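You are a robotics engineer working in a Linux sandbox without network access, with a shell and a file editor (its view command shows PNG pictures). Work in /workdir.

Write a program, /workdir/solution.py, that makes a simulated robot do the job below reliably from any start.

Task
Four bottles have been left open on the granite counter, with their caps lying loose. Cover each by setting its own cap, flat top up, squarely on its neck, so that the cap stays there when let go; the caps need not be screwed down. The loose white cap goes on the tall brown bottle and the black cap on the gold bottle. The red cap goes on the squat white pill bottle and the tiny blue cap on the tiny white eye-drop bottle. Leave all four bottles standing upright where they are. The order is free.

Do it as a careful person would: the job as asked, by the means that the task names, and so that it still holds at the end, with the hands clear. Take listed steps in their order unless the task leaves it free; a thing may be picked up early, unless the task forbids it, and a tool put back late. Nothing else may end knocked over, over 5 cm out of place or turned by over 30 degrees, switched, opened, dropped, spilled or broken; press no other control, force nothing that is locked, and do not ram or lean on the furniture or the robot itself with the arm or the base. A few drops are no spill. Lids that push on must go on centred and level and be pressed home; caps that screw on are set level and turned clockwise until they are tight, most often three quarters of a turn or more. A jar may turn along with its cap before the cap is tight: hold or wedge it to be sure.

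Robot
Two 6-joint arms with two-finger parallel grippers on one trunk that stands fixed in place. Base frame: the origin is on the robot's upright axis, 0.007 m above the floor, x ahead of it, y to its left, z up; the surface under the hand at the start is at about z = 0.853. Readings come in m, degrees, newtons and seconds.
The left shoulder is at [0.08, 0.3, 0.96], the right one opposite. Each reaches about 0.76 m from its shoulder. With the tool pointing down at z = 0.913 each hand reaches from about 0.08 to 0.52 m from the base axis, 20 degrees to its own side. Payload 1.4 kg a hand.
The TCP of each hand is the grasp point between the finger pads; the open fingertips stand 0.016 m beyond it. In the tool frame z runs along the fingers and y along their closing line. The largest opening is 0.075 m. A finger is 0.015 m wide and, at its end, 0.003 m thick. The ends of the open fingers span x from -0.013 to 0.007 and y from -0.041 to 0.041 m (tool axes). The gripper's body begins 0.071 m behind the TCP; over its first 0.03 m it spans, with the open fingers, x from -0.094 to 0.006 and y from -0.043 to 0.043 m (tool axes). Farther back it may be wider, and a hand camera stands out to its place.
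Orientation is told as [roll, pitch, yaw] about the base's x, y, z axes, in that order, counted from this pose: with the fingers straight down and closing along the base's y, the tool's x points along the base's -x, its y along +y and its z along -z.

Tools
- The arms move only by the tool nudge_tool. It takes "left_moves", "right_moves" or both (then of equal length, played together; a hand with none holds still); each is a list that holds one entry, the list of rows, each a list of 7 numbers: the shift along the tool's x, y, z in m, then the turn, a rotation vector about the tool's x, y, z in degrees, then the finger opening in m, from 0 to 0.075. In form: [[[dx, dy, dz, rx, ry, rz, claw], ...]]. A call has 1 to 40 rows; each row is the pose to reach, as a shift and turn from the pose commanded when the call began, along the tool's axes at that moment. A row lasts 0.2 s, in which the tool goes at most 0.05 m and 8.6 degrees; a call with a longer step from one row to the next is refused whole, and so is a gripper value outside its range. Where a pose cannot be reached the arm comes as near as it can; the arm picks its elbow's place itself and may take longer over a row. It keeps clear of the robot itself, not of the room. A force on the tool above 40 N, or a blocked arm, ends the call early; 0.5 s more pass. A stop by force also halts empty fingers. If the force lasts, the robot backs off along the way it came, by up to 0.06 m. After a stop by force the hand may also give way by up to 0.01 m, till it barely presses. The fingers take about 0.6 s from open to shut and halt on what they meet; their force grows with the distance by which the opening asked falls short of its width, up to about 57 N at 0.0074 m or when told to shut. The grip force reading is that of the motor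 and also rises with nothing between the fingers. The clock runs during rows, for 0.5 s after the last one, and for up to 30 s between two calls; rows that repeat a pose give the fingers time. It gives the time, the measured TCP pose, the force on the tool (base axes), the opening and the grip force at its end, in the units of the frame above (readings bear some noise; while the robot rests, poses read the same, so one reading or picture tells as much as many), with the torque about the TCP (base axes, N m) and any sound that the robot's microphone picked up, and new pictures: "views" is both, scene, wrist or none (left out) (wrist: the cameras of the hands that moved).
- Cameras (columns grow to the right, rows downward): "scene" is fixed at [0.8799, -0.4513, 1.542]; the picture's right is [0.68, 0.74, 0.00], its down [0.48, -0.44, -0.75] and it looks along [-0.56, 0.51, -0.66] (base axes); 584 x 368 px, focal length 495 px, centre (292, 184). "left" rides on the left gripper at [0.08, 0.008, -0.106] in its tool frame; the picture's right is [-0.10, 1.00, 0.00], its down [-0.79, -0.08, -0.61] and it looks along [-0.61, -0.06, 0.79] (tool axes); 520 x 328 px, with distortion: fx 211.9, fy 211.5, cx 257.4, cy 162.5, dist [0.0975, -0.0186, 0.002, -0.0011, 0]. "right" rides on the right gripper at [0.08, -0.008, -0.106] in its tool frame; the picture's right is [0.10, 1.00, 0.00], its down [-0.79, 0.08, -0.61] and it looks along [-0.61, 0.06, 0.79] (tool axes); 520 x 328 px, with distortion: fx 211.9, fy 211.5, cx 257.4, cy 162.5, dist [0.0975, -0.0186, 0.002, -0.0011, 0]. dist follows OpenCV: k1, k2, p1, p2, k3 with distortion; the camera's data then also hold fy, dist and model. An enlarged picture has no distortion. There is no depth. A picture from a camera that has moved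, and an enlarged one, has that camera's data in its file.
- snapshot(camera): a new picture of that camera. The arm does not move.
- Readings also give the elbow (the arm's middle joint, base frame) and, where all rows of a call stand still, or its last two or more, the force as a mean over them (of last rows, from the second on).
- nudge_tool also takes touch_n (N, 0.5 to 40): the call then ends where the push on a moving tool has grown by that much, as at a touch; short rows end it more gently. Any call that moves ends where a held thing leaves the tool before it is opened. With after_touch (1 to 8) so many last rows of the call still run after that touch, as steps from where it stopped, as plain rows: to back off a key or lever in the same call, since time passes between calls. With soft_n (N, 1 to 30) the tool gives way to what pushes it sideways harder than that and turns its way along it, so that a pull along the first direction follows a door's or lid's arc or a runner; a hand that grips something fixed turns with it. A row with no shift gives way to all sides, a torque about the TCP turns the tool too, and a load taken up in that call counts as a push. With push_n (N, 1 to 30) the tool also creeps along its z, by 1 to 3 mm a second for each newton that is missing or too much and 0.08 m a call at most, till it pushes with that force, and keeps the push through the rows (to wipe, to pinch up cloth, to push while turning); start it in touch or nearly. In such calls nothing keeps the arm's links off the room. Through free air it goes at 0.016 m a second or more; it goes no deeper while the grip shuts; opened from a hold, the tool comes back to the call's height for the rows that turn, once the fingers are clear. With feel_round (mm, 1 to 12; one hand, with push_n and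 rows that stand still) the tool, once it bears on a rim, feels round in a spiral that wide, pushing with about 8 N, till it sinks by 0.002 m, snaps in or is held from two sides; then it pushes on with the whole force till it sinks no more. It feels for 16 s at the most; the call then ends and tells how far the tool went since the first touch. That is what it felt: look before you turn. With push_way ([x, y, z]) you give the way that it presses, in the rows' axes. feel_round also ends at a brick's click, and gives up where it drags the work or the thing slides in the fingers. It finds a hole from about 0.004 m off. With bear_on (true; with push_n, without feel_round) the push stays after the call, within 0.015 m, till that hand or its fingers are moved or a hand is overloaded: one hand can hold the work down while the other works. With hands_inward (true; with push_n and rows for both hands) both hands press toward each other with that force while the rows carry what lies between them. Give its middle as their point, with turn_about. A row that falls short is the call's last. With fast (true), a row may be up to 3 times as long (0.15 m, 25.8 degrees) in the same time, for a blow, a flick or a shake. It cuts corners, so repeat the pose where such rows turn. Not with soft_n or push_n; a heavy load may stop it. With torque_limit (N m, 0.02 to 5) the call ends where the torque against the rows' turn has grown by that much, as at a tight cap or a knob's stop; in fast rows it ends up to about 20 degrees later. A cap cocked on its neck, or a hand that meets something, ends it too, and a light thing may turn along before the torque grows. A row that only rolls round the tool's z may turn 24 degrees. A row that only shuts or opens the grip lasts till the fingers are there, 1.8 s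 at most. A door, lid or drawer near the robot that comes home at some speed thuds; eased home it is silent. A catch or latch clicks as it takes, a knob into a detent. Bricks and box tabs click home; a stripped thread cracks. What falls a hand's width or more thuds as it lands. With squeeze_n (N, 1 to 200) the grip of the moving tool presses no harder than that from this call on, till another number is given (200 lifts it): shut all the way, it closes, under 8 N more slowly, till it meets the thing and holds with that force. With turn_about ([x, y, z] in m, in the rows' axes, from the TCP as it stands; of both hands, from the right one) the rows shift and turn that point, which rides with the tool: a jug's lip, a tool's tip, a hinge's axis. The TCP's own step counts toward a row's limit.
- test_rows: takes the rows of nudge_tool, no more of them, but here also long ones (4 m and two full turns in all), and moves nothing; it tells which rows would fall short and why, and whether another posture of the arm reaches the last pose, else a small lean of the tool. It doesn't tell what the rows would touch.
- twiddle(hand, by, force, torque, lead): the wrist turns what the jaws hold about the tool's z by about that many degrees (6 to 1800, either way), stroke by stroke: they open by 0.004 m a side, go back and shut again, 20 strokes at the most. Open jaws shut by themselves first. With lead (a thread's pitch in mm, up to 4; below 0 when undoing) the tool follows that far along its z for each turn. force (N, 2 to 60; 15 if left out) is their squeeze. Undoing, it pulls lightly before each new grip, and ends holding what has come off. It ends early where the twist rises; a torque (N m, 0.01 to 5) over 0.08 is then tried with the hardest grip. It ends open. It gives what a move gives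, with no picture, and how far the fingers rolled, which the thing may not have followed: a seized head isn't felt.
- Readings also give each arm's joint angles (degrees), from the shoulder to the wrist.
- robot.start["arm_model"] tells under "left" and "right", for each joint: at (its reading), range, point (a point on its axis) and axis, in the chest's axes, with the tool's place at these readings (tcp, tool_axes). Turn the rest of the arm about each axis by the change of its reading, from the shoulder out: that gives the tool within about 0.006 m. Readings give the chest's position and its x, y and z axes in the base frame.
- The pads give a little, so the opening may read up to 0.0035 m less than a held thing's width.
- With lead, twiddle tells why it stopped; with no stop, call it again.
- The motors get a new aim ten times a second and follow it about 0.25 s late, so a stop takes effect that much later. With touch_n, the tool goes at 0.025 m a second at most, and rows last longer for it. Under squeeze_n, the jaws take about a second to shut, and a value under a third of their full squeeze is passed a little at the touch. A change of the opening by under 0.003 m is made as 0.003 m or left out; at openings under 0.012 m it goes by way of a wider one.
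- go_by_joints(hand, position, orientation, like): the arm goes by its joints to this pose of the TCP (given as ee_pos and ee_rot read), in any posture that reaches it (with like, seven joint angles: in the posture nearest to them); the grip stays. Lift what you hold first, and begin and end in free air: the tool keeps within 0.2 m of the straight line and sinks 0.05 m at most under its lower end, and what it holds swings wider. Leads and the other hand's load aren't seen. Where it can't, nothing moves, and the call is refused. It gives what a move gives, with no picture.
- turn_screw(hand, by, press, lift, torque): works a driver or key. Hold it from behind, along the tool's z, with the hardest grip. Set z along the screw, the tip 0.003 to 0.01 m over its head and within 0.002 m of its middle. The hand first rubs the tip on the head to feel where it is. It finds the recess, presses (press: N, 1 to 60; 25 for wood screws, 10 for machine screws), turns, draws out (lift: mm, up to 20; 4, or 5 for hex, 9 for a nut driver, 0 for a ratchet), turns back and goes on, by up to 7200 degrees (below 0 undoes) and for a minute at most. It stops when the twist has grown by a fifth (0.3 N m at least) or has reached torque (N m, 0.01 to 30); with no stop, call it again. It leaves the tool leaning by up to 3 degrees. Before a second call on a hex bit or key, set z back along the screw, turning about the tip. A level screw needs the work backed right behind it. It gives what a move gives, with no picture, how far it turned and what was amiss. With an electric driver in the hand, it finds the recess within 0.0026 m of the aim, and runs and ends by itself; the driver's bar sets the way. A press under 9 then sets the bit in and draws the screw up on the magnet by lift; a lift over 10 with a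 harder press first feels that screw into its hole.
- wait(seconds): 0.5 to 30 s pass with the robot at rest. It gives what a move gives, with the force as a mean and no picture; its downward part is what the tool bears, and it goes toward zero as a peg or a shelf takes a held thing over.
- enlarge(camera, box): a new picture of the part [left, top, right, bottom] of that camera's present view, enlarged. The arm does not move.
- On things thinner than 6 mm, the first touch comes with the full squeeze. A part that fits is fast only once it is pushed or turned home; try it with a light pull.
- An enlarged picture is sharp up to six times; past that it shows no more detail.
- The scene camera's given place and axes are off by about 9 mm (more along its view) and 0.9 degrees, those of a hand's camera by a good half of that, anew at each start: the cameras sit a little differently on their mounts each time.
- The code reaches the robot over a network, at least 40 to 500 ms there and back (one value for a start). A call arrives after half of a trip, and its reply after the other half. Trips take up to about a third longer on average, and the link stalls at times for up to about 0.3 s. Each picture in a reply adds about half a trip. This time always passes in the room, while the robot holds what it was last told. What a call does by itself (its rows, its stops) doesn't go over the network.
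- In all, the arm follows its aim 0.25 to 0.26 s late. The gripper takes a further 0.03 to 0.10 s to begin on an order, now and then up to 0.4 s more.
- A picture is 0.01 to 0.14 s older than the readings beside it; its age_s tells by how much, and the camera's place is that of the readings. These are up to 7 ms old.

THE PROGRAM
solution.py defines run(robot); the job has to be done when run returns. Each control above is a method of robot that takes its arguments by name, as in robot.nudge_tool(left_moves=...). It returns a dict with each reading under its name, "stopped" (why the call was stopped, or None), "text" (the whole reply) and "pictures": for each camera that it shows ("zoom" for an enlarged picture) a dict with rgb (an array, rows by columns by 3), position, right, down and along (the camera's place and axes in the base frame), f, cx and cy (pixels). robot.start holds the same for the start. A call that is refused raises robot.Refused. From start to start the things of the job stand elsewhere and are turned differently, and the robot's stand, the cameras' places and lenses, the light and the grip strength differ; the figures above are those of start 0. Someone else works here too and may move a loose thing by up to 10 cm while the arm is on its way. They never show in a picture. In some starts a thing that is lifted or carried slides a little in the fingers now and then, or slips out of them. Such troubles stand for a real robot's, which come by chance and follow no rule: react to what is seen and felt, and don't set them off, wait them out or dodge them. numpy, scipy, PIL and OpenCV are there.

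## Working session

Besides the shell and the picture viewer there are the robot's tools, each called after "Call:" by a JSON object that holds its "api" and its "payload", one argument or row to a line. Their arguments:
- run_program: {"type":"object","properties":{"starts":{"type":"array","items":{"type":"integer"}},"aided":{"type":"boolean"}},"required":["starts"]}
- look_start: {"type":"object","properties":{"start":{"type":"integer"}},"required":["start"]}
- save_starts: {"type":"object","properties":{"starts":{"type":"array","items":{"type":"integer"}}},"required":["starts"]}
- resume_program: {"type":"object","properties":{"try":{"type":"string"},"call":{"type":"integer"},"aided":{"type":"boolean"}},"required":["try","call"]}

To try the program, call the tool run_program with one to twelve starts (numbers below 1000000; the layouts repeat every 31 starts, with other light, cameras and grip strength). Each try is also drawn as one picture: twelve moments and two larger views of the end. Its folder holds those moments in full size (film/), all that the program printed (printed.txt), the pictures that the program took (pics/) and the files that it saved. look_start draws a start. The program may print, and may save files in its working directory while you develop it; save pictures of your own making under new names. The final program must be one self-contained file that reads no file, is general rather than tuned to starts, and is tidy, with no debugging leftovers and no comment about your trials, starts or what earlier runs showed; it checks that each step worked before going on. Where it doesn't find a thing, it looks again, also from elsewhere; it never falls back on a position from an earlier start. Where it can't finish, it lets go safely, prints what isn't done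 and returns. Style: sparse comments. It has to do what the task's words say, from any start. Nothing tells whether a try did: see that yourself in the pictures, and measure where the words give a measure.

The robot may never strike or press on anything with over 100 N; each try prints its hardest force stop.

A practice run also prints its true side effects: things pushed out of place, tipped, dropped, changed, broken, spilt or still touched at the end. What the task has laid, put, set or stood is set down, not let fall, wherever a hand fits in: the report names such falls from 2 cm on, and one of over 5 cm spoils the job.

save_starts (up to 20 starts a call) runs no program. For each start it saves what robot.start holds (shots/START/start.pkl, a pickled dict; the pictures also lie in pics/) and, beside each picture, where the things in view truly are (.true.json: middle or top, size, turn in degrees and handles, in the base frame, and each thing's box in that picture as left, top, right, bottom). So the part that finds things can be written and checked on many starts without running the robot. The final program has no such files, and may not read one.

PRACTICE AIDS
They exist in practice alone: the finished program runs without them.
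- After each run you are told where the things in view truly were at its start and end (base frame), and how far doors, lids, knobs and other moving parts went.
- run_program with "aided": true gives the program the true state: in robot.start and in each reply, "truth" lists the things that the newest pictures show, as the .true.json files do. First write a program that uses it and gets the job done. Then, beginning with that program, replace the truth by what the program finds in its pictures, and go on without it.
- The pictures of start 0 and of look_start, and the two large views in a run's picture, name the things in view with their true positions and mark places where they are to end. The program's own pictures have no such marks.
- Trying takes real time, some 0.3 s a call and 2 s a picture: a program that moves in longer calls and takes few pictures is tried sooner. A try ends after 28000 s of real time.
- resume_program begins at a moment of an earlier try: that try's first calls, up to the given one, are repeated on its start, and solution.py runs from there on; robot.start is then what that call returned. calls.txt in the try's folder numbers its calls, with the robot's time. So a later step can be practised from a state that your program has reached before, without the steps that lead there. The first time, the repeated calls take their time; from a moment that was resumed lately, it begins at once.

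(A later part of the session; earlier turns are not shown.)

```bash
cd /workdir/dev && wc -l src/*.py && cat src/10_head.py src/20_shapes.py src/30_vision.py
```

```text
   55 src/10_head.py
  153 src/20_shapes.py
  139 src/30_vision.py
  117 src/35_search.py
   55 src/37_marks.py
  133 src/40_arm.py
  223 src/50_hand.py
  121 src/60_world.py
  137 src/70_plan.py
  311 src/80_job.py
 1444 total
"""Set four loose caps on their bottles, lining each one up with its neck by sight."""
import itertools

import cv2
import numpy as np
from scipy.linalg import block_diag
from scipy.spatial import ConvexHull
from scipy.spatial.transform import Rotation

MM = 0.001
UP = np.array([0.0, 0.0, 1.0])
COUNTER_Z = 0.858
WORK_AREA = np.array([[0.28, -0.52], [0.82, 0.56]])
CAP_HEIGHT = 16 * MM
SEAT_DEPTH = 9.7 * MM
SAFE_Z = COUNTER_Z + 0.21
WIDE_OPEN = 0.075
SQUEEZE = 30
HOPELESS = 100
REGRASP = 30
PLAIN, FAIR = 0.78, 0.56
PAD_POINT = MM * np.array([2, 0, 11])
TIP_CORNER = MM * np.array([5, 0, 16])
ROOMY = 45 * MM
DEAD_BAND = 10 * MM
RUN_UP = np.array([1.0, -3.3, -2.8, 2.2, -1.5, 1.5])
FINGER_END = MM * np.array([(-17, -1.7, -25), (-15, -1.7, -4), (-1, -1.7, 0), (0, -0.5, 0),
                            (0, 1, 0), (0, 1.5, -1), (0, 5.3, -25), (0, 9, -33)])


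def unit(v):
    return v / np.maximum(np.linalg.norm(v, axis=-1, keepdims=True), 1e-12)


def length(v):
    return np.linalg.norm(v, axis=-1)


def spin(vector):
    return Rotation.from_rotvec(vector).as_matrix()


def turn_onto(a, b):
    axis = np.cross(a, b)
    return spin(unit(axis) * np.arctan2(length(axis), a @ b))


def degrees_between(a, b):
    return np.degrees(np.arctan2(length(np.cross(a, b)), a @ b))


def ramp(x, low, high):
    return np.clip((x - low) / (high - low), 0, 1)


# ---------------------------------------------------------------- shapes

class Shape:
    """A body of revolution. A row is: radius and height (mm), how plainly a crease shows
    there, how exact the outline is, and the colour of the band up to the next row."""

    def __init__(self, name, rows, focus, span):
        self.name, self.rows = name, rows
        self.r, self.h = np.array([row[:2] for row in rows]).T * MM
        self.crease, self.trust = np.array([row[2:4] for row in rows]).T
        self.colours = [row[4] for row in rows]
        self.normals = unit(np.c_[-np.diff(self.h), np.diff(self.r)])
        self.radius, self.low, self.high = self.r.max(), self.h.min(), self.h.max()
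        self.focus, self.span = focus * MM, span * MM
        outer = slice(np.flatnonzero(self.h == self.high)[-1], np.argmin(self.h) + 1)
        self.wall = (self.h[outer] - 1e-8 * np.arange(len(self.h))[outer])[::-1], self.r[outer][::-1]


def cap_shape(name, r, colour):
    return Shape(name, [
        (0, 16, 0, 0, None), (r - 1.5, 16, 0, 1, None), (r - 0.45, 15.55, 0.3, 1, None),
        (r, 14.5, 0, 1, colour), (r, 0.4, 0, 1, None), (r - 0.4, 0, 0.5, 1, None),
        (r - 2, 0, 0.5, 0.3, None), (r - 2, 14, 0, 0, None)], focus=8, span=r + 2)


def bottle_shape(name, neck, collar, body, shoulder, height, colour, collar_colour):
    return Shape(name, [
        (neck - 2, -16, 0, 0, None), (neck - 2, 0, 0.8, 0.4, None), (neck - 0.3, 0, 0.3, 1, None),
        (neck, -0.3, 0, 1, colour), (neck, -15.7, 1, 1, collar_colour),
        (collar - 0.7, -15.7, 0, 1, None), (collar, -16.4, 0, 1, collar_colour),
        (collar, -17.4, 0, 1, None), (collar - 0.4, -17.8, 0, 1, None), (neck, -17.8, 1, 0.1, colour),
        (body, -shoulder, 0, 0.15, None), (body, 2 - height, 0, 0.15, None),
        (body - 2, -height, 0, 0.1, None), (0, -height, 0, 0, None)], focus=-14, span=body + 6)


def capped_shape(cap, bottle):
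    lid = [(r, h - SEAT_DEPTH / MM, *rest) for r, h, *rest in cap.rows[:6]]
    neck = (bottle.rows[4][0], -SEAT_DEPTH / MM, 0, 1, None)
    return Shape("capped " + bottle.name, [*lid, neck, *bottle.rows[4:]], focus=-10, span=bottle.span / MM)


class Thing:
    """A shape with a pose. A cap's origin is its opening, a bottle's is its mouth."""

    def __init__(self, shape, origin, axis=UP, support=0.0):
        self.shape, self.origin, self.axis = shape, np.array(origin, float), unit(axis)
        self.support = support

    @property
    def middle(self):
        return self.origin + self.shape.focus * self.axis

    def moved(self, shift, turn=np.eye(3), about=np.zeros(3)):
        return Thing(self.shape, about + turn @ (self.origin - about) + shift, turn @ self.axis,
                     self.support)

    def rim(self):
        angle = np.linspace(0, 2 * np.pi, 12, False)
        ring = self.shape.radius * np.c_[np.cos(angle), np.sin(angle), 0 * angle]
        return self.origin + ring @ turn_onto(UP, self.axis).T

    def hides(self, points, eye):
        shape = self.shape
        way = unit(eye - points)
        rel = points - self.origin
        flat, flat_way = (v - np.outer(v @ self.axis, self.axis) for v in (rel, way))
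        speed = np.maximum(length(flat_way), 0.2)
        nearest = -(flat * flat_way).sum(1) / speed ** 2
        first = np.maximum(nearest - shape.radius / speed, 0.3 * MM)
        last = np.maximum(nearest + shape.radius / speed, first)
        t = first[:, None] + (last - first)[:, None] * np.linspace(0, 1, 30) ** 2
        h = (rel @ self.axis)[:, None] + t * (way @ self.axis)[:, None]
        r = length(flat[:, None] + t[..., None] * flat_way[:, None])
        within = (h > shape.low + 0.05 * MM) & (h < shape.high - 0.05 * MM)
        return (within & (r < np.interp(h, *shape.wall) - 0.2 * MM)).any(1)

    def facing(self, eye):
        rel = eye - self.origin
        rise = rel @ self.axis
        flat = rel - rise * self.axis
        front = unit(flat)
        return np.array([front, np.cross(self.axis, front)]), length(flat), rise

    def outline(self, eye, step, others=()):
        """Edge points seen from the eye, with their tangents, plainness and exactness."""
        s = self.shape
        basis, away, rise = self.facing(eye)
        lean = s.normals[:, 0] * away
        level = s.normals[:, 1] * (rise - s.h[:-1]) - s.normals[:, 0] * s.r[:-1]
        parts = []
        for i in range(1, len(s.r) - 1):
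            angle = np.linspace(0, 2 * np.pi, max(12, int(2 * np.pi * s.r[i] / step)), False)
            before, after = (lean[k] * np.cos(angle) + level[k] > 0 for k in (i - 1, i))
            convex = np.linalg.det(s.normals[i - 1:i + 1]) < 0
            plain = np.where(before & after, s.crease[i], (before ^ after) & convex)
            out = np.c_[np.cos(angle), np.sin(angle)][plain > 0] @ basis
            plain = plain[plain > 0]
            parts.append((s.r[i] * out + s.h[i] * self.axis, np.cross(self.axis, out), plain,
                          plain * s.trust[i]))
            if lean[i] > abs(level[i]):
                cos = -level[i] / lean[i]
                for sin in np.sqrt(1 - cos ** 2) * np.array([1, -1]):
                    out = np.array([cos, sin]) @ basis
                    a, b = (s.r[k] * out + s.h[k] * self.axis for k in (i, i + 1))
                    n = int(length(np.cross(b - a, unit(eye - self.origin))) / step + 0.5)
                    t = (np.arange(n)[:, None] + 0.5) / max(n, 1)
                    parts.append((a + t * (b - a), np.tile(unit(b - a), (n, 1)), np.ones(n),
                                  np.full(n, s.trust[i])))
        points, tangents, plain, exact = (np.concatenate(x) for x in zip(*parts))
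        points = points + self.origin
        seen = in_sight(points, eye, [self, *others])
        return points[seen], tangents[seen], plain[seen], exact[seen]

    def patches(self, eye, others=()):
        """Surface points seen from the eye, by colour."""
        s = self.shape
        basis = self.facing(eye)[0]
        angle = np.linspace(-1.2, 1.2, 9)
        out = np.c_[np.cos(angle), np.sin(angle)] @ basis
        found = {}
        for i, colour in enumerate(s.colours):
            for t in (0.3, 0.7) if colour else ():
                r, h = (v[i] + t * (v[i + 1] - v[i]) for v in (s.r, s.h))
                found.setdefault(colour, []).append(self.origin + r * out + h * self.axis)
        for colour, points in found.items():
            points = np.concatenate(points)
            seen = in_sight(points, eye, [self, *others])
            if seen.any():
                yield colour, points[seen]


def in_sight(points, eye, screens):
    seen = np.ones(len(points), bool)
    for screen in screens:
        seen &= ~screen.hides(points, eye)
    return seen


PAIRS = [
    (cap_shape("black cap", 18.0, "black"),
     bottle_shape("gold bottle", 15.0, 17.85, 28.0, 38, 103, "gold", "dark")),
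    (cap_shape("red cap", 14.5, "red"),
     bottle_shape("pill bottle", 11.5, 14.3, 21.1, 33, 73, "white", "red")),
    (cap_shape("blue cap", 10.0, "blue"),
     bottle_shape("eye-drop bottle", 7.05, 9.83, 13.2, 27.3, 58, "white", "blue")),
    (cap_shape("white cap", 20.0, "white"),
     bottle_shape("brown bottle", 17.0, 20.0, 32.4, 41.5, 148, "brown", "white")),
]
CAPS, BOTTLES = map(list, zip(*PAIRS))
BOTTLE_OF = dict(PAIRS)
CAPPED = {cap: capped_shape(cap, bottle) for cap, bottle in PAIRS}


# ---------------------------------------------------------------- vision

class View:
    """An undistorted picture with its camera."""

    def __init__(self, rgb, eye, axes, f, centre):
        self.rgb = np.asarray(rgb, np.float32)
        self.eye, self.axes, self.f = np.array(eye, float), np.array(axes, float), f
        self.centre = np.array(centre, float)
        self.size = np.array(self.rgb.shape[1::-1])
        self.cache = {}

    @classmethod
    def of(cls, picture):
        axes = [picture[key] for key in ("right", "down", "along")]
        return cls(picture["rgb"], picture["position"], axes, picture["f"],
                   (picture["cx"] - 0.5, picture["cy"] - 0.5))

    def anchored(self, seen, known):
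        """The same picture, with the camera moved so that what it has seen is at its known pose."""
        turn = turn_onto(seen.axis, known.axis)
        eye = known.origin + turn @ (self.eye - seen.origin)
        return View(self.rgb, eye, self.axes @ turn.T, self.f, self.centre)

    def depth(self, points):
        return np.maximum((points - self.eye) @ self.axes[2], 1e-3)

    def project(self, points):
        flat = (points - self.eye) @ self.axes[:2].T
        return self.centre + self.f * flat / self.depth(points)[..., None]

    def point_at(self, pixel, depth):
        return self.eye + depth * np.append((pixel - self.centre) / self.f, 1) @ self.axes

    def shows(self, pixels, margin=0):
        return np.all((pixels >= margin) & (pixels <= self.size - 1 - margin), axis=-1)

    def normals(self, points, tangents):
        along = unit(self.project(points + 1e-4 * tangents) - self.project(points))
        return along @ np.array([[0, 1], [-1, 0]])

    def halved(self):
        if "half" not in self.cache:
            width, height = self.size // 2
            rgb = cv2.resize(self.rgb[:2 * height, :2 * width], (width, height),
                             interpolation=cv2.INTER_AREA)
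            self.cache["half"] = View(rgb, self.eye, self.axes, self.f / 2, self.centre / 2 - 0.25)
        return self.cache["half"]

    def pyramid(self, thing):
        """This picture and halvings of it, coarsest first, down to where the thing is small."""
        levels = [self]
        while thing.shape.r[4] * levels[0].f / self.depth(thing.origin) > 44 and len(levels) < 4:
            levels.insert(0, levels[0].halved())
        return levels

    def sample(self, pixels, image=None):
        pixels = pixels.astype(np.float32)
        return cv2.remap(self.rgb if image is None else image, pixels[..., 0], pixels[..., 1],
                         cv2.INTER_LINEAR, borderMode=cv2.BORDER_REPLICATE)

    def nearest_edges(self, pixels, normals, reach):
        """Signed distance along each normal to the plainest step in colour, and its contrast."""
        steps = np.arange(-2 * reach - 6, 2 * reach + 7) / 2
        line = pixels[:, None] + steps[:, None] * normals[:, None]
        along = (normals @ np.array([[0, 1], [-1, 0]]))[:, None]
        strip = np.mean([self.sample(line + k * along) for k in range(-2, 3)], axis=0)
        strip, steps, n = np.log(strip + 50), steps[5:-5], len(steps)
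        contrast = length(sum(w * (strip[:, 5 + k:n - 5 + k] - strip[:, 5 - k:n - 5 - k])
                              for k, w in enumerate((0.3, 0.3, 0.2, 0.13, 0.07), 1)))
        peaks = contrast[:, 1:-1] >= np.maximum(contrast[:, :-2], contrast[:, 2:])
        best = 1 + np.argmax((contrast * np.exp(-0.8 * (steps / reach) ** 2))[:, 1:-1] * peaks, 1)
        a, b, c = (contrast[np.arange(len(best)), best + k] for k in (-1, 0, 1))
        peak = b >= np.maximum(a, c)
        return steps[best] + 0.25 * peak * (c - a) / np.maximum(2 * b - a - c, 1e-6), b * peak


def edge_field(rgb):
    """Edge directions as doubled angles, with a strength that saturates."""
    smooth = cv2.GaussianBlur(np.log(rgb + 50), (0, 0), 0.6)
    gx, gy = cv2.Sobel(smooth, -1, 1, 0) / 8, cv2.Sobel(smooth, -1, 0, 1) / 8
    field = np.dstack([(gx ** 2 - gy ** 2).sum(2), (2 * gx * gy).sum(2)])
    return field / ((gx ** 2 + gy ** 2).sum(2) + 0.035 ** 2)[..., None]


def edge_match(view, thing, others):
    """The shares of the thing's outline that the picture bears out, and that are in sight at all."""
    view = view.pyramid(thing)[:2][-1]
    if "edges" not in view.cache:
        view.cache["edges"] = edge_field(view.rgb)
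    points, tangents, _, exact = thing.outline(view.eye, 3 * view.depth(thing.origin) / view.f)
    pixels = view.project(points)
    weights = exact ** 2 / (exact @ exact) * (view.shows(pixels, 2) & in_sight(points, view.eye, others))
    x, y = view.normals(points, tangents).T
    field = view.sample(pixels[None], view.cache["edges"])[0]
    return weights @ ((x ** 2 - y ** 2) * field[:, 0] + 2 * x * y * field[:, 1]), weights.sum()


def edge_terms(view, thing, others, reach):
    """For each point of an outline: how a shift and turn move it, how far the nearest edge lies
    from it (pixels), how sure that is, and how exact the outline is there."""
    points, tangents, _, exact = thing.outline(view.eye, 4 * view.depth(thing.origin) / view.f, others)
    shown = view.shows(view.project(points), 4)
    if shown.sum() < 12:
        return np.zeros((0, 9))
    points, exact = points[shown], exact[shown]
    pixels, normals = view.project(points), view.normals(points, tangents[shown])
    miss, contrast = view.nearest_edges(pixels, normals, reach)
    sure = exact ** 2 * contrast ** 2 / (contrast ** 2 + 0.15 ** 2)
    outward = ((pixels - view.centre) * normals).sum(1)
    pull = view.f * normals @ view.axes[:2] - np.outer(outward, view.axes[2])
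    pull /= view.depth(points)[:, None]
    return np.c_[pull, np.cross(points - thing.origin, pull), miss, sure, exact]


def fit(views, thing, guess, sway, slack, others, reaches):
    """Pull an outline onto edges within reach (pixels). The axis is held to the guess's within
    about sway degrees, and the distance from the first camera within about slack. A view may show
    the thing a little nearer or farther than it is, so this also gives it as each view shows it."""
    sights = unit(thing.origin - np.array([view.eye for view in views]))
    prior = np.diag([0.1 ** -2] * 3 + [np.radians(sway) ** -2] * 3 + [(2 * MM) ** -2] * len(views))
    prior[:3, :3] += np.outer(sights[0], sights[0]) / slack ** 2
    farther, shown = np.zeros(len(views)), [thing] * len(views)
    for reach in reaches:
        terms = [edge_terms(view, image, others, reach) for view, image in zip(views, shown)]
        shrink = block_diag(*(part[:, :3] @ sight[:, None] for part, sight in zip(terms, sights)))
        terms = np.concatenate(terms)
        jacobian, (miss, sure, exact) = np.c_[terms[:, :6], shrink], terms[:, 6:].T
        back = np.r_[guess.origin - thing.origin, np.cross(thing.axis, guess.axis), -farther]
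        change = 0 * back
        for width in reach * np.array([0.7, 0.5, 0.4, 0.4]):
            weight = sure / (1 + exact * ((miss - jacobian @ change) / width) ** 2) ** 2
            change = np.linalg.solve((jacobian.T * weight) @ jacobian + prior,
                                     jacobian.T @ (weight * miss) + prior @ back)
        thing, farther = thing.moved(change[:3], spin(change[3:6]), thing.origin), farther + change[6:]
        shown = [thing.moved(shift) for shift in farther[:, None] * sights]
    return thing, shown
```

```bash
cd /workdir/dev && cat src/35_search.py src/37_marks.py src/40_arm.py
```

```text
def likeness(rgb, colour):
    red, green, blue = np.moveaxis(np.log(rgb + 6), -1, 0)
    warm, yellow = red - green, green - blue
    if colour == "red":
        return ramp(warm - yellow, 0.25, 0.6)
    if colour == "blue":
        return ramp(blue - red, 0.0, 0.25) * ramp(-yellow, 0.03, 0.18)
    if colour == "gold":
        return ramp(yellow - warm, 0.15, 0.4)
    if colour == "brown":
        return ramp(warm, 0.25, 0.42) * ramp(warm - yellow, -0.15, 0.05) * ramp(warm - yellow, 1.0, 0.7)
    if colour == "dark":
        return ramp(rgb.max(-1), 120, 55) * ramp(np.ptp(rgb, axis=-1), 60, 35)
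    if colour == "black":
        return ramp(rgb.max(-1), 76, 46) * ramp(abs(warm - 0.25), 0.45, 0.25)
    return ramp(rgb[..., 1], 28, 58) * ramp(abs(warm - 0.1), 0.3, 0.15) * ramp(abs(yellow - 0.15), 0.45, 0.2)


def support(views, shown, others):
    """How well the pictures bear out a thing's outline and the worst of its colours, up to 1."""
    marks = {}
    for view, thing in zip(views, shown):
        for colour, points in thing.patches(view.eye, others):
            pixels = view.project(points)
            marks.setdefault(colour, []).extend(likeness(view.sample(pixels[None])[0], colour)[view.shows(pixels)])
    colours = min((np.mean(mark or 0) for mark in marks.values()), default=0)
    borne, seen = np.sum([edge_match(view, thing, others) for view, thing in zip(views, shown)], axis=0)
    return ramp(colours, 0.15, 0.5) * borne / max(seen, 0.45)


def search(view, guesses, radius, others=()):
    """Slide each guess over the picture by up to radius (m); give the matches, best first."""
    first = guesses[0]
    per_metre = view.f / view.depth(first.origin)
    zoom = min(1.0, 17 / (per_metre * first.shape.r[4]))
    slide = int(min(radius * per_metre, view.size[0]) * zoom) + 1
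    half = slide + int(2.2 * first.shape.span * per_metre * zoom) + 3
    corner = view.project(first.middle) * zoom - half
    blur = round(0.45 * np.sqrt(1 / zoom ** 2 - 1), 1)
    if blur not in view.cache:
        view.cache[blur] = cv2.GaussianBlur(view.rgb, (0, 0), blur) if blur else view.rgb
    warp = np.c_[zoom * np.eye(2), -corner]
    size = (2 * half + 1,) * 2
    crop = cv2.warpAffine(view.cache[blur], warp, size, borderMode=cv2.BORDER_REPLICATE)
    inside = cv2.warpAffine(np.ones(view.rgb.shape[:2], np.float32), warp, size)
    field = cv2.GaussianBlur(edge_field(crop), (0, 0), 0.5) * inside[..., None]
    colours = {c: likeness(crop, c) * inside for c in set(first.shape.colours) if c}

    def windows(image, points):
        for x, y in np.round(view.project(points) * zoom - corner).astype(int):
            fits = slide <= min(x, y) and max(x, y) <= 2 * half - slide
            yield image[y - slide:y + slide + 1, x - slide:x + slide + 1] if fits else None

    found = []
    for guess in guesses:
        points, tangents, plain, exact = guess.outline(view.eye, 2.5 / (per_metre * zoom), others)
        x, y = view.normals(points, tangents).T
        weights = np.sqrt(plain * exact)
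        doubled = (np.c_[x ** 2 - y ** 2, 2 * x * y] * weights[:, None]).astype(np.float32)
        score, total = np.zeros((2 * slide + 1,) * 2, np.float32), 1e-6
        for window, (a, b), weight in zip(windows(field, points), doubled, weights):
            if window is not None:
                score += a * window[..., 0] + b * window[..., 1]
                total += weight
        for colour, points in guess.patches(view.eye, others):
            seen = [w for w in windows(colours[colour], points) if w is not None]
            score *= 0.15 + 0.85 * sum(seen) / max(len(seen), 1)
        y, x = np.unravel_index(score.argmax(), score.shape)
        pixel = view.project(guess.middle) + (np.array([x, y]) - slide) / zoom
        middle = view.point_at(pixel, view.depth(guess.middle))
        turn = turn_onto(guess.middle - view.eye, middle - view.eye)
        found.append(guess.moved(middle - guess.middle, turn, guess.middle))
        found[-1].support = float(score[y, x] / total)
    return sorted(found, key=lambda thing: -thing.support)


def variants(view, thing, stretch, sway):
    """The thing nearer and farther by up to a share stretch, and leaning by up to sway degrees."""
    hinges = thing.facing(view.eye)[0]
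    leans = np.radians(np.linspace(-sway, sway, 3)) if sway > 3 else [0]
    steps = sorted(range(-round(stretch / 0.05), round(stretch / 0.05) + 1), key=abs)
    return [thing.moved((thing.origin - view.eye) * (1.05 ** k - 1), spin(np.array(lean) @ hinges),
                        thing.origin)
            for k in steps for lean in itertools.product(leans, leans)]


def crossing(rays, near):
    """The point closest to rays that are each given by two points."""
    across = [np.cross(unit(end - start), np.eye(3)) for start, end in rays]
    misses = [matrix @ (end - near) for matrix, (_, end) in zip(across, rays)]
    return near + np.linalg.lstsq(np.concatenate(across), np.concatenate(misses), rcond=0.1)[0]


def locate(views, guess, radius, sway, others, slack, need):
    """Find a thing within radius of a guess; None if nothing there has the support it needs."""
    pyramids = [view.pyramid(guess) for view in views]

    def refine(thing, level, reaches):
        pictures = [pyramid[:level + 1][-1] for pyramid in pyramids]
        thing, shown = fit(pictures, thing, guess, sway, slack, others, reaches)
        thing.support = support(views, shown, others)
        return thing

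    found = {}
    for view in views:
        stretch = min(0.3, slack / length(guess.origin - view.eye))
        found[view] = search(view, variants(view, guess, stretch, sway), radius, others)[:6 // len(views)]
    seeds = sum(found.values(), [guess])
    for pair in itertools.combinations(views, 2):
        rays = [(view.eye, found[view][0].middle) for view in pair]
        seeds.append(guess.moved(crossing(rays, guess.middle) - guess.middle))
    best = max((refine(seed, 0, (3, 3, 2)) for seed in seeds), key=lambda thing: thing.support)
    for level in range(max(map(len, pyramids))):
        best = refine(best, level, (2, 2))
    return best if best.support > need else None


def find_fingertip(view, tip):
    """The pixel where a dark finger ends, near where it should. All is in the tool's axes."""
    expected, per_mm = view.project(tip), MM * view.f / view.depth(tip)
    corners = view.project(tip + FINGER_END * (1, np.sign(tip[1]), 1)) - expected
    half = int(14 * per_mm)
    model = np.full((2 * half + 1,) * 2, 255, np.uint8)
    cv2.fillPoly(model, [np.round(16 * (corners + half)).astype(np.int32)], 0, cv2.LINE_AA, 4)

    def slopes(image):
        image = cv2.GaussianBlur(image.astype(np.float32), (0, 0), 1.2)
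        return np.dstack([cv2.Sobel(image, -1, 1, 0), cv2.Sobel(image, -1, 0, 1)]) / 8

    wanted, seen = slopes(model), slopes(np.log(view.rgb.max(2) + 20))
    wanted /= 1 + length(np.indices(model.shape).T - half)[..., None] / (1.5 * per_mm)
    seen /= np.hypot(length(seen), 0.05)[..., None]
    score = sum(cv2.filter2D(seen[..., k], -1, wanted[..., k]) for k in (0, 1)) / length(wanted).sum()
    rows, columns = np.indices(score.shape)
    score[np.hypot(columns - expected[0], rows - expected[1]) > 22 * per_mm] = 0
    return np.array(np.unravel_index(score.argmax(), score.shape)[::-1], float), score.max()


def find_camera(view, opening):
    """Where a hand camera must sit to see the fingertips as it does, and how well they show."""
    tips = np.array([(5 * MM, side * (opening / 2 + 2.1 * MM), 16 * MM) for side in (1, -1)])
    for _ in range(2):
        pixels, scores = zip(*(find_fingertip(view, tip) for tip in tips))
        seen = np.array([view.point_at(pixel, view.depth(tip)) for pixel, tip in zip(pixels, tips)])
        scale = length(tips[0] - tips[1]) / max(length(seen[0] - seen[1]), MM)
        view.eye = tips.mean(0) - np.clip(scale, 0.75, 1.25) * (seen.mean(0) - view.eye)
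    return view.eye, min(scores)


def find_counter_edge(view, things):
    """A point on the counter's front edge and the way inward: the first long line before the things."""
    field = cv2.GaussianBlur(edge_field(view.rgb), (0, 0), 0.7)
    places = np.array([thing.origin for thing in things])
    middle = np.append(places[:, :2].mean(0), COUNTER_Z)
    lines = []
    for angle in np.radians(np.arange(-15, 15.1, 0.25)):
        inward, along = spin(angle * UP).T[:2]
        foremost = ((places - middle) @ inward).min()
        starts = middle + np.outer(np.arange(foremost - 0.2, foremost - 0.015, MM), inward)
        points = starts[:, None] + np.outer(np.linspace(-0.35, 0.35, 140), along)
        pixels = view.project(points)
        x, y = np.moveaxis(view.normals(points, along), -1, 0)
        agree = (view.sample(pixels, field) * np.dstack([x ** 2 - y ** 2, 2 * x * y])).sum(2)
        shown = view.shows(pixels, 2)
        scores = (agree * shown).sum(1) / np.maximum(shown.sum(1), 70)
        lines += [(score, start, inward) for score, start in zip(scores, starts)]
    best = max(line[0] for line in lines)
    nearest = min(length(start - middle) for score, start, _ in lines if score >= 0.7 * best)
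    return max((line for line in lines if length(line[1] - middle) < nearest + 4 * MM),
               key=lambda line: line[0])[1:]


# ---------------------------------------------------------------- arm geometry

class Pose:
    def __init__(self, place, axes):
        self.place, self.axes = np.array(place, float), np.array(axes, float)

    @classmethod
    def of(cls, place, angles):
        turn = Rotation.from_euler("xyz", angles, degrees=True).as_matrix()
        return cls(place, turn * (-1, 1, -1))

    @classmethod
    def tilted(cls, place, tilt, heading):
        return cls.of(place, (0, -tilt, heading))

    def points(self, local):
        return self.place + local @ self.axes.T

    def carry(self, thing):
        return thing.moved(self.place, self.axes)

    def inverse(self):
        return Pose(-self.place @ self.axes, self.axes.T)

    def moved(self, shift, turn=np.eye(3)):
        return Pose(self.place + shift, turn @ self.axes)

    def twisted(self, twist):
        return self.moved(twist[:3], spin(twist[3:]))

    def twist_to(self, other):
        turn = Rotation.from_matrix(other.axes @ self.axes.T).as_rotvec()
        return np.r_[other.place - self.place, turn]

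    def steps_to(self, other, stride, swing=5.0):
        twist = self.twist_to(other)
        count = 1 + int(max(length(twist[:3]) / stride, np.degrees(length(twist[3:])) / swing))
        return [self.twisted(twist * (k + 1) / count) for k in range(count)]


def arm_base(side):
    return np.array([0.06, 0.3 * side, 0.96])


def posture(side, pose):
    """The six joint angles for a tool pose, and how much farther the arm could stretch."""
    x, y, z = pose.points(np.array([-0.0435, 0, -0.1665])) - arm_base(side)
    yaw = np.arctan2(y, x)
    outward, across, upward = spin(-yaw * UP) @ pose.axes
    pitch = np.pi - np.arctan2(outward[2], -upward[2])
    out, up = np.hypot(x, y) - 0.02 - 0.074 * np.sin(pitch), z - 0.074 * np.cos(pitch)
    upper, fore = 0.264, 0.2522
    bend = np.arccos(np.clip((out ** 2 + up ** 2 - upper ** 2 - fore ** 2) / (2 * upper * fore), -1, 1))
    shoulder = np.arctan2(out, up) - np.arctan2(fore * np.sin(bend), upper + fore * np.cos(bend))
    angles = (yaw, shoulder, bend, pitch - shoulder - bend, np.arcsin(across[2]), np.arctan2(*across[:2]))
    return np.degrees(angles), upper + fore - np.hypot(out, up)


def tool_pose(side, angles):
    yaw, shoulder, bend, wrist, swing, roll = np.radians(angles)
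    pitches, links = np.cumsum([shoulder, bend, wrist]), np.array([0.264, 0.2522, 0.074])
    centre = spin(yaw * UP) @ (0.02 + links @ np.sin(pitches), 0, links @ np.cos(pitches))
    axes = Rotation.from_euler("ZYX", (yaw, pitches[2], -swing)).as_matrix() @ spin(roll * UP)
    return Pose(arm_base(side) + centre + axes @ (0.0435, 0, 0.1665), axes)


def bent(side, pose, change):
    """The pose after the joints have turned by so many degrees."""
    angles = posture(side, pose)[0]
    return pose.twisted(tool_pose(side, angles).twist_to(tool_pose(side, angles + change)))


def leeway(side, pose):
    """Degrees to the nearest joint limit; 5 mm of stretch count as one."""
    (_, shoulder, bend, wrist, swing, roll), stretch = posture(side, pose)
    return min(stretch / (5 * MM), 60 + shoulder, 145 - bend, 88 - abs(wrist), 88 - abs(swing),
               118 - abs(roll))


def block(near, far, count):
    """Points through a tapering block. Each end is (z, x from, x to, y from, y to) in mm."""
    ends = np.linspace(near, far, count[2])
    return MM * np.array([(x, y, end[0]) for end in ends for x in np.linspace(*end[1:3], count[0])
                          for y in np.linspace(*end[3:], count[1])])


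FINGER = np.r_[block((16, -8, 6, 0, 4), (-12, -34, 7, 0, 11), (3, 2, 4)),
               block((-24, -46, 7, 0, 15), (-42, -66, 7, 0, 21), (5, 2, 3)),
               block((-53, -94, 7, 0, 24), (-62, -94, 7, 0, 24), (7, 2, 2))]
PALM = np.r_[block((-70, -94, 6, -44, 44), (-86, -94, 6, -44, 44), (5, 5, 2)),
             block((-103, -90, -13, -30, 30), (-122, -75, -13, -30, 30), (4, 3, 2)),
             block((-140, -125, -8, -38, 38), (-200, -125, -8, -38, 38), (5, 4, 3)),
             block((-122, 0, 55, -8, 8), (-108, 30, 55, -8, 8), (3, 2, 2)),
             block((-98, 68, 100, -22, 22), (-130, 68, 100, -22, 22), (3, 4, 3))]


class Solid:
    """A convex part of a hand, which may hide things from a camera."""

    def __init__(self, corners):
        self.corners = corners
        self.planes = ConvexHull(corners).equations

    def moved(self, shift, turn, about):
        return Solid(about + (self.corners - about) @ turn.T + shift)

    def hides(self, points, eye):
        here, there = (p @ self.planes[:, :3].T + self.planes[:, 3] for p in (points, eye))
        crossing = here / (here - there + 1e-12)
        enters = np.where(here > 0, np.where(there > 0, 2, crossing), 0).max(1)
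        return enters < np.where(there > 0, crossing, 1).clip(max=1).min(1)


def hand_solids(pose, opening):
    finger = block((15.5, -5, 5.5, -0.8, 4), (-60, -75, 7, -0.8, 28), (2, 2, 2)) + (0, opening / 2, 0)
    palm = block((-55, -90, 6, -50, 50), (-200, -85, 0, -35, 35), (2, 2, 2))
    return [Solid(pose.points(part)) for part in (finger, finger * (1, -1, 1), palm)]


def past_corner(a, b):
    """Signed distance from the region where both a and b are negative."""
    return np.hypot(np.maximum(a, 0), np.maximum(b, 0)) + np.minimum(np.maximum(a, b), 0)


def gap_to(thing, points):
    shape, rel = thing.shape, points - thing.origin
    if thing.axis[2] < 0.9:
        centre = (shape.low + shape.high) / 2 * thing.axis
        return length(rel - centre).min() - np.hypot(shape.radius, (shape.high - shape.low) / 2)
    r, h = (np.r_[v, (v[1:] + v[:-1]) / 2] for v in (shape.r, shape.h))
    return past_corner(length(rel[:, :2])[:, None] - r, rel[:, 2:] - h).min()
```

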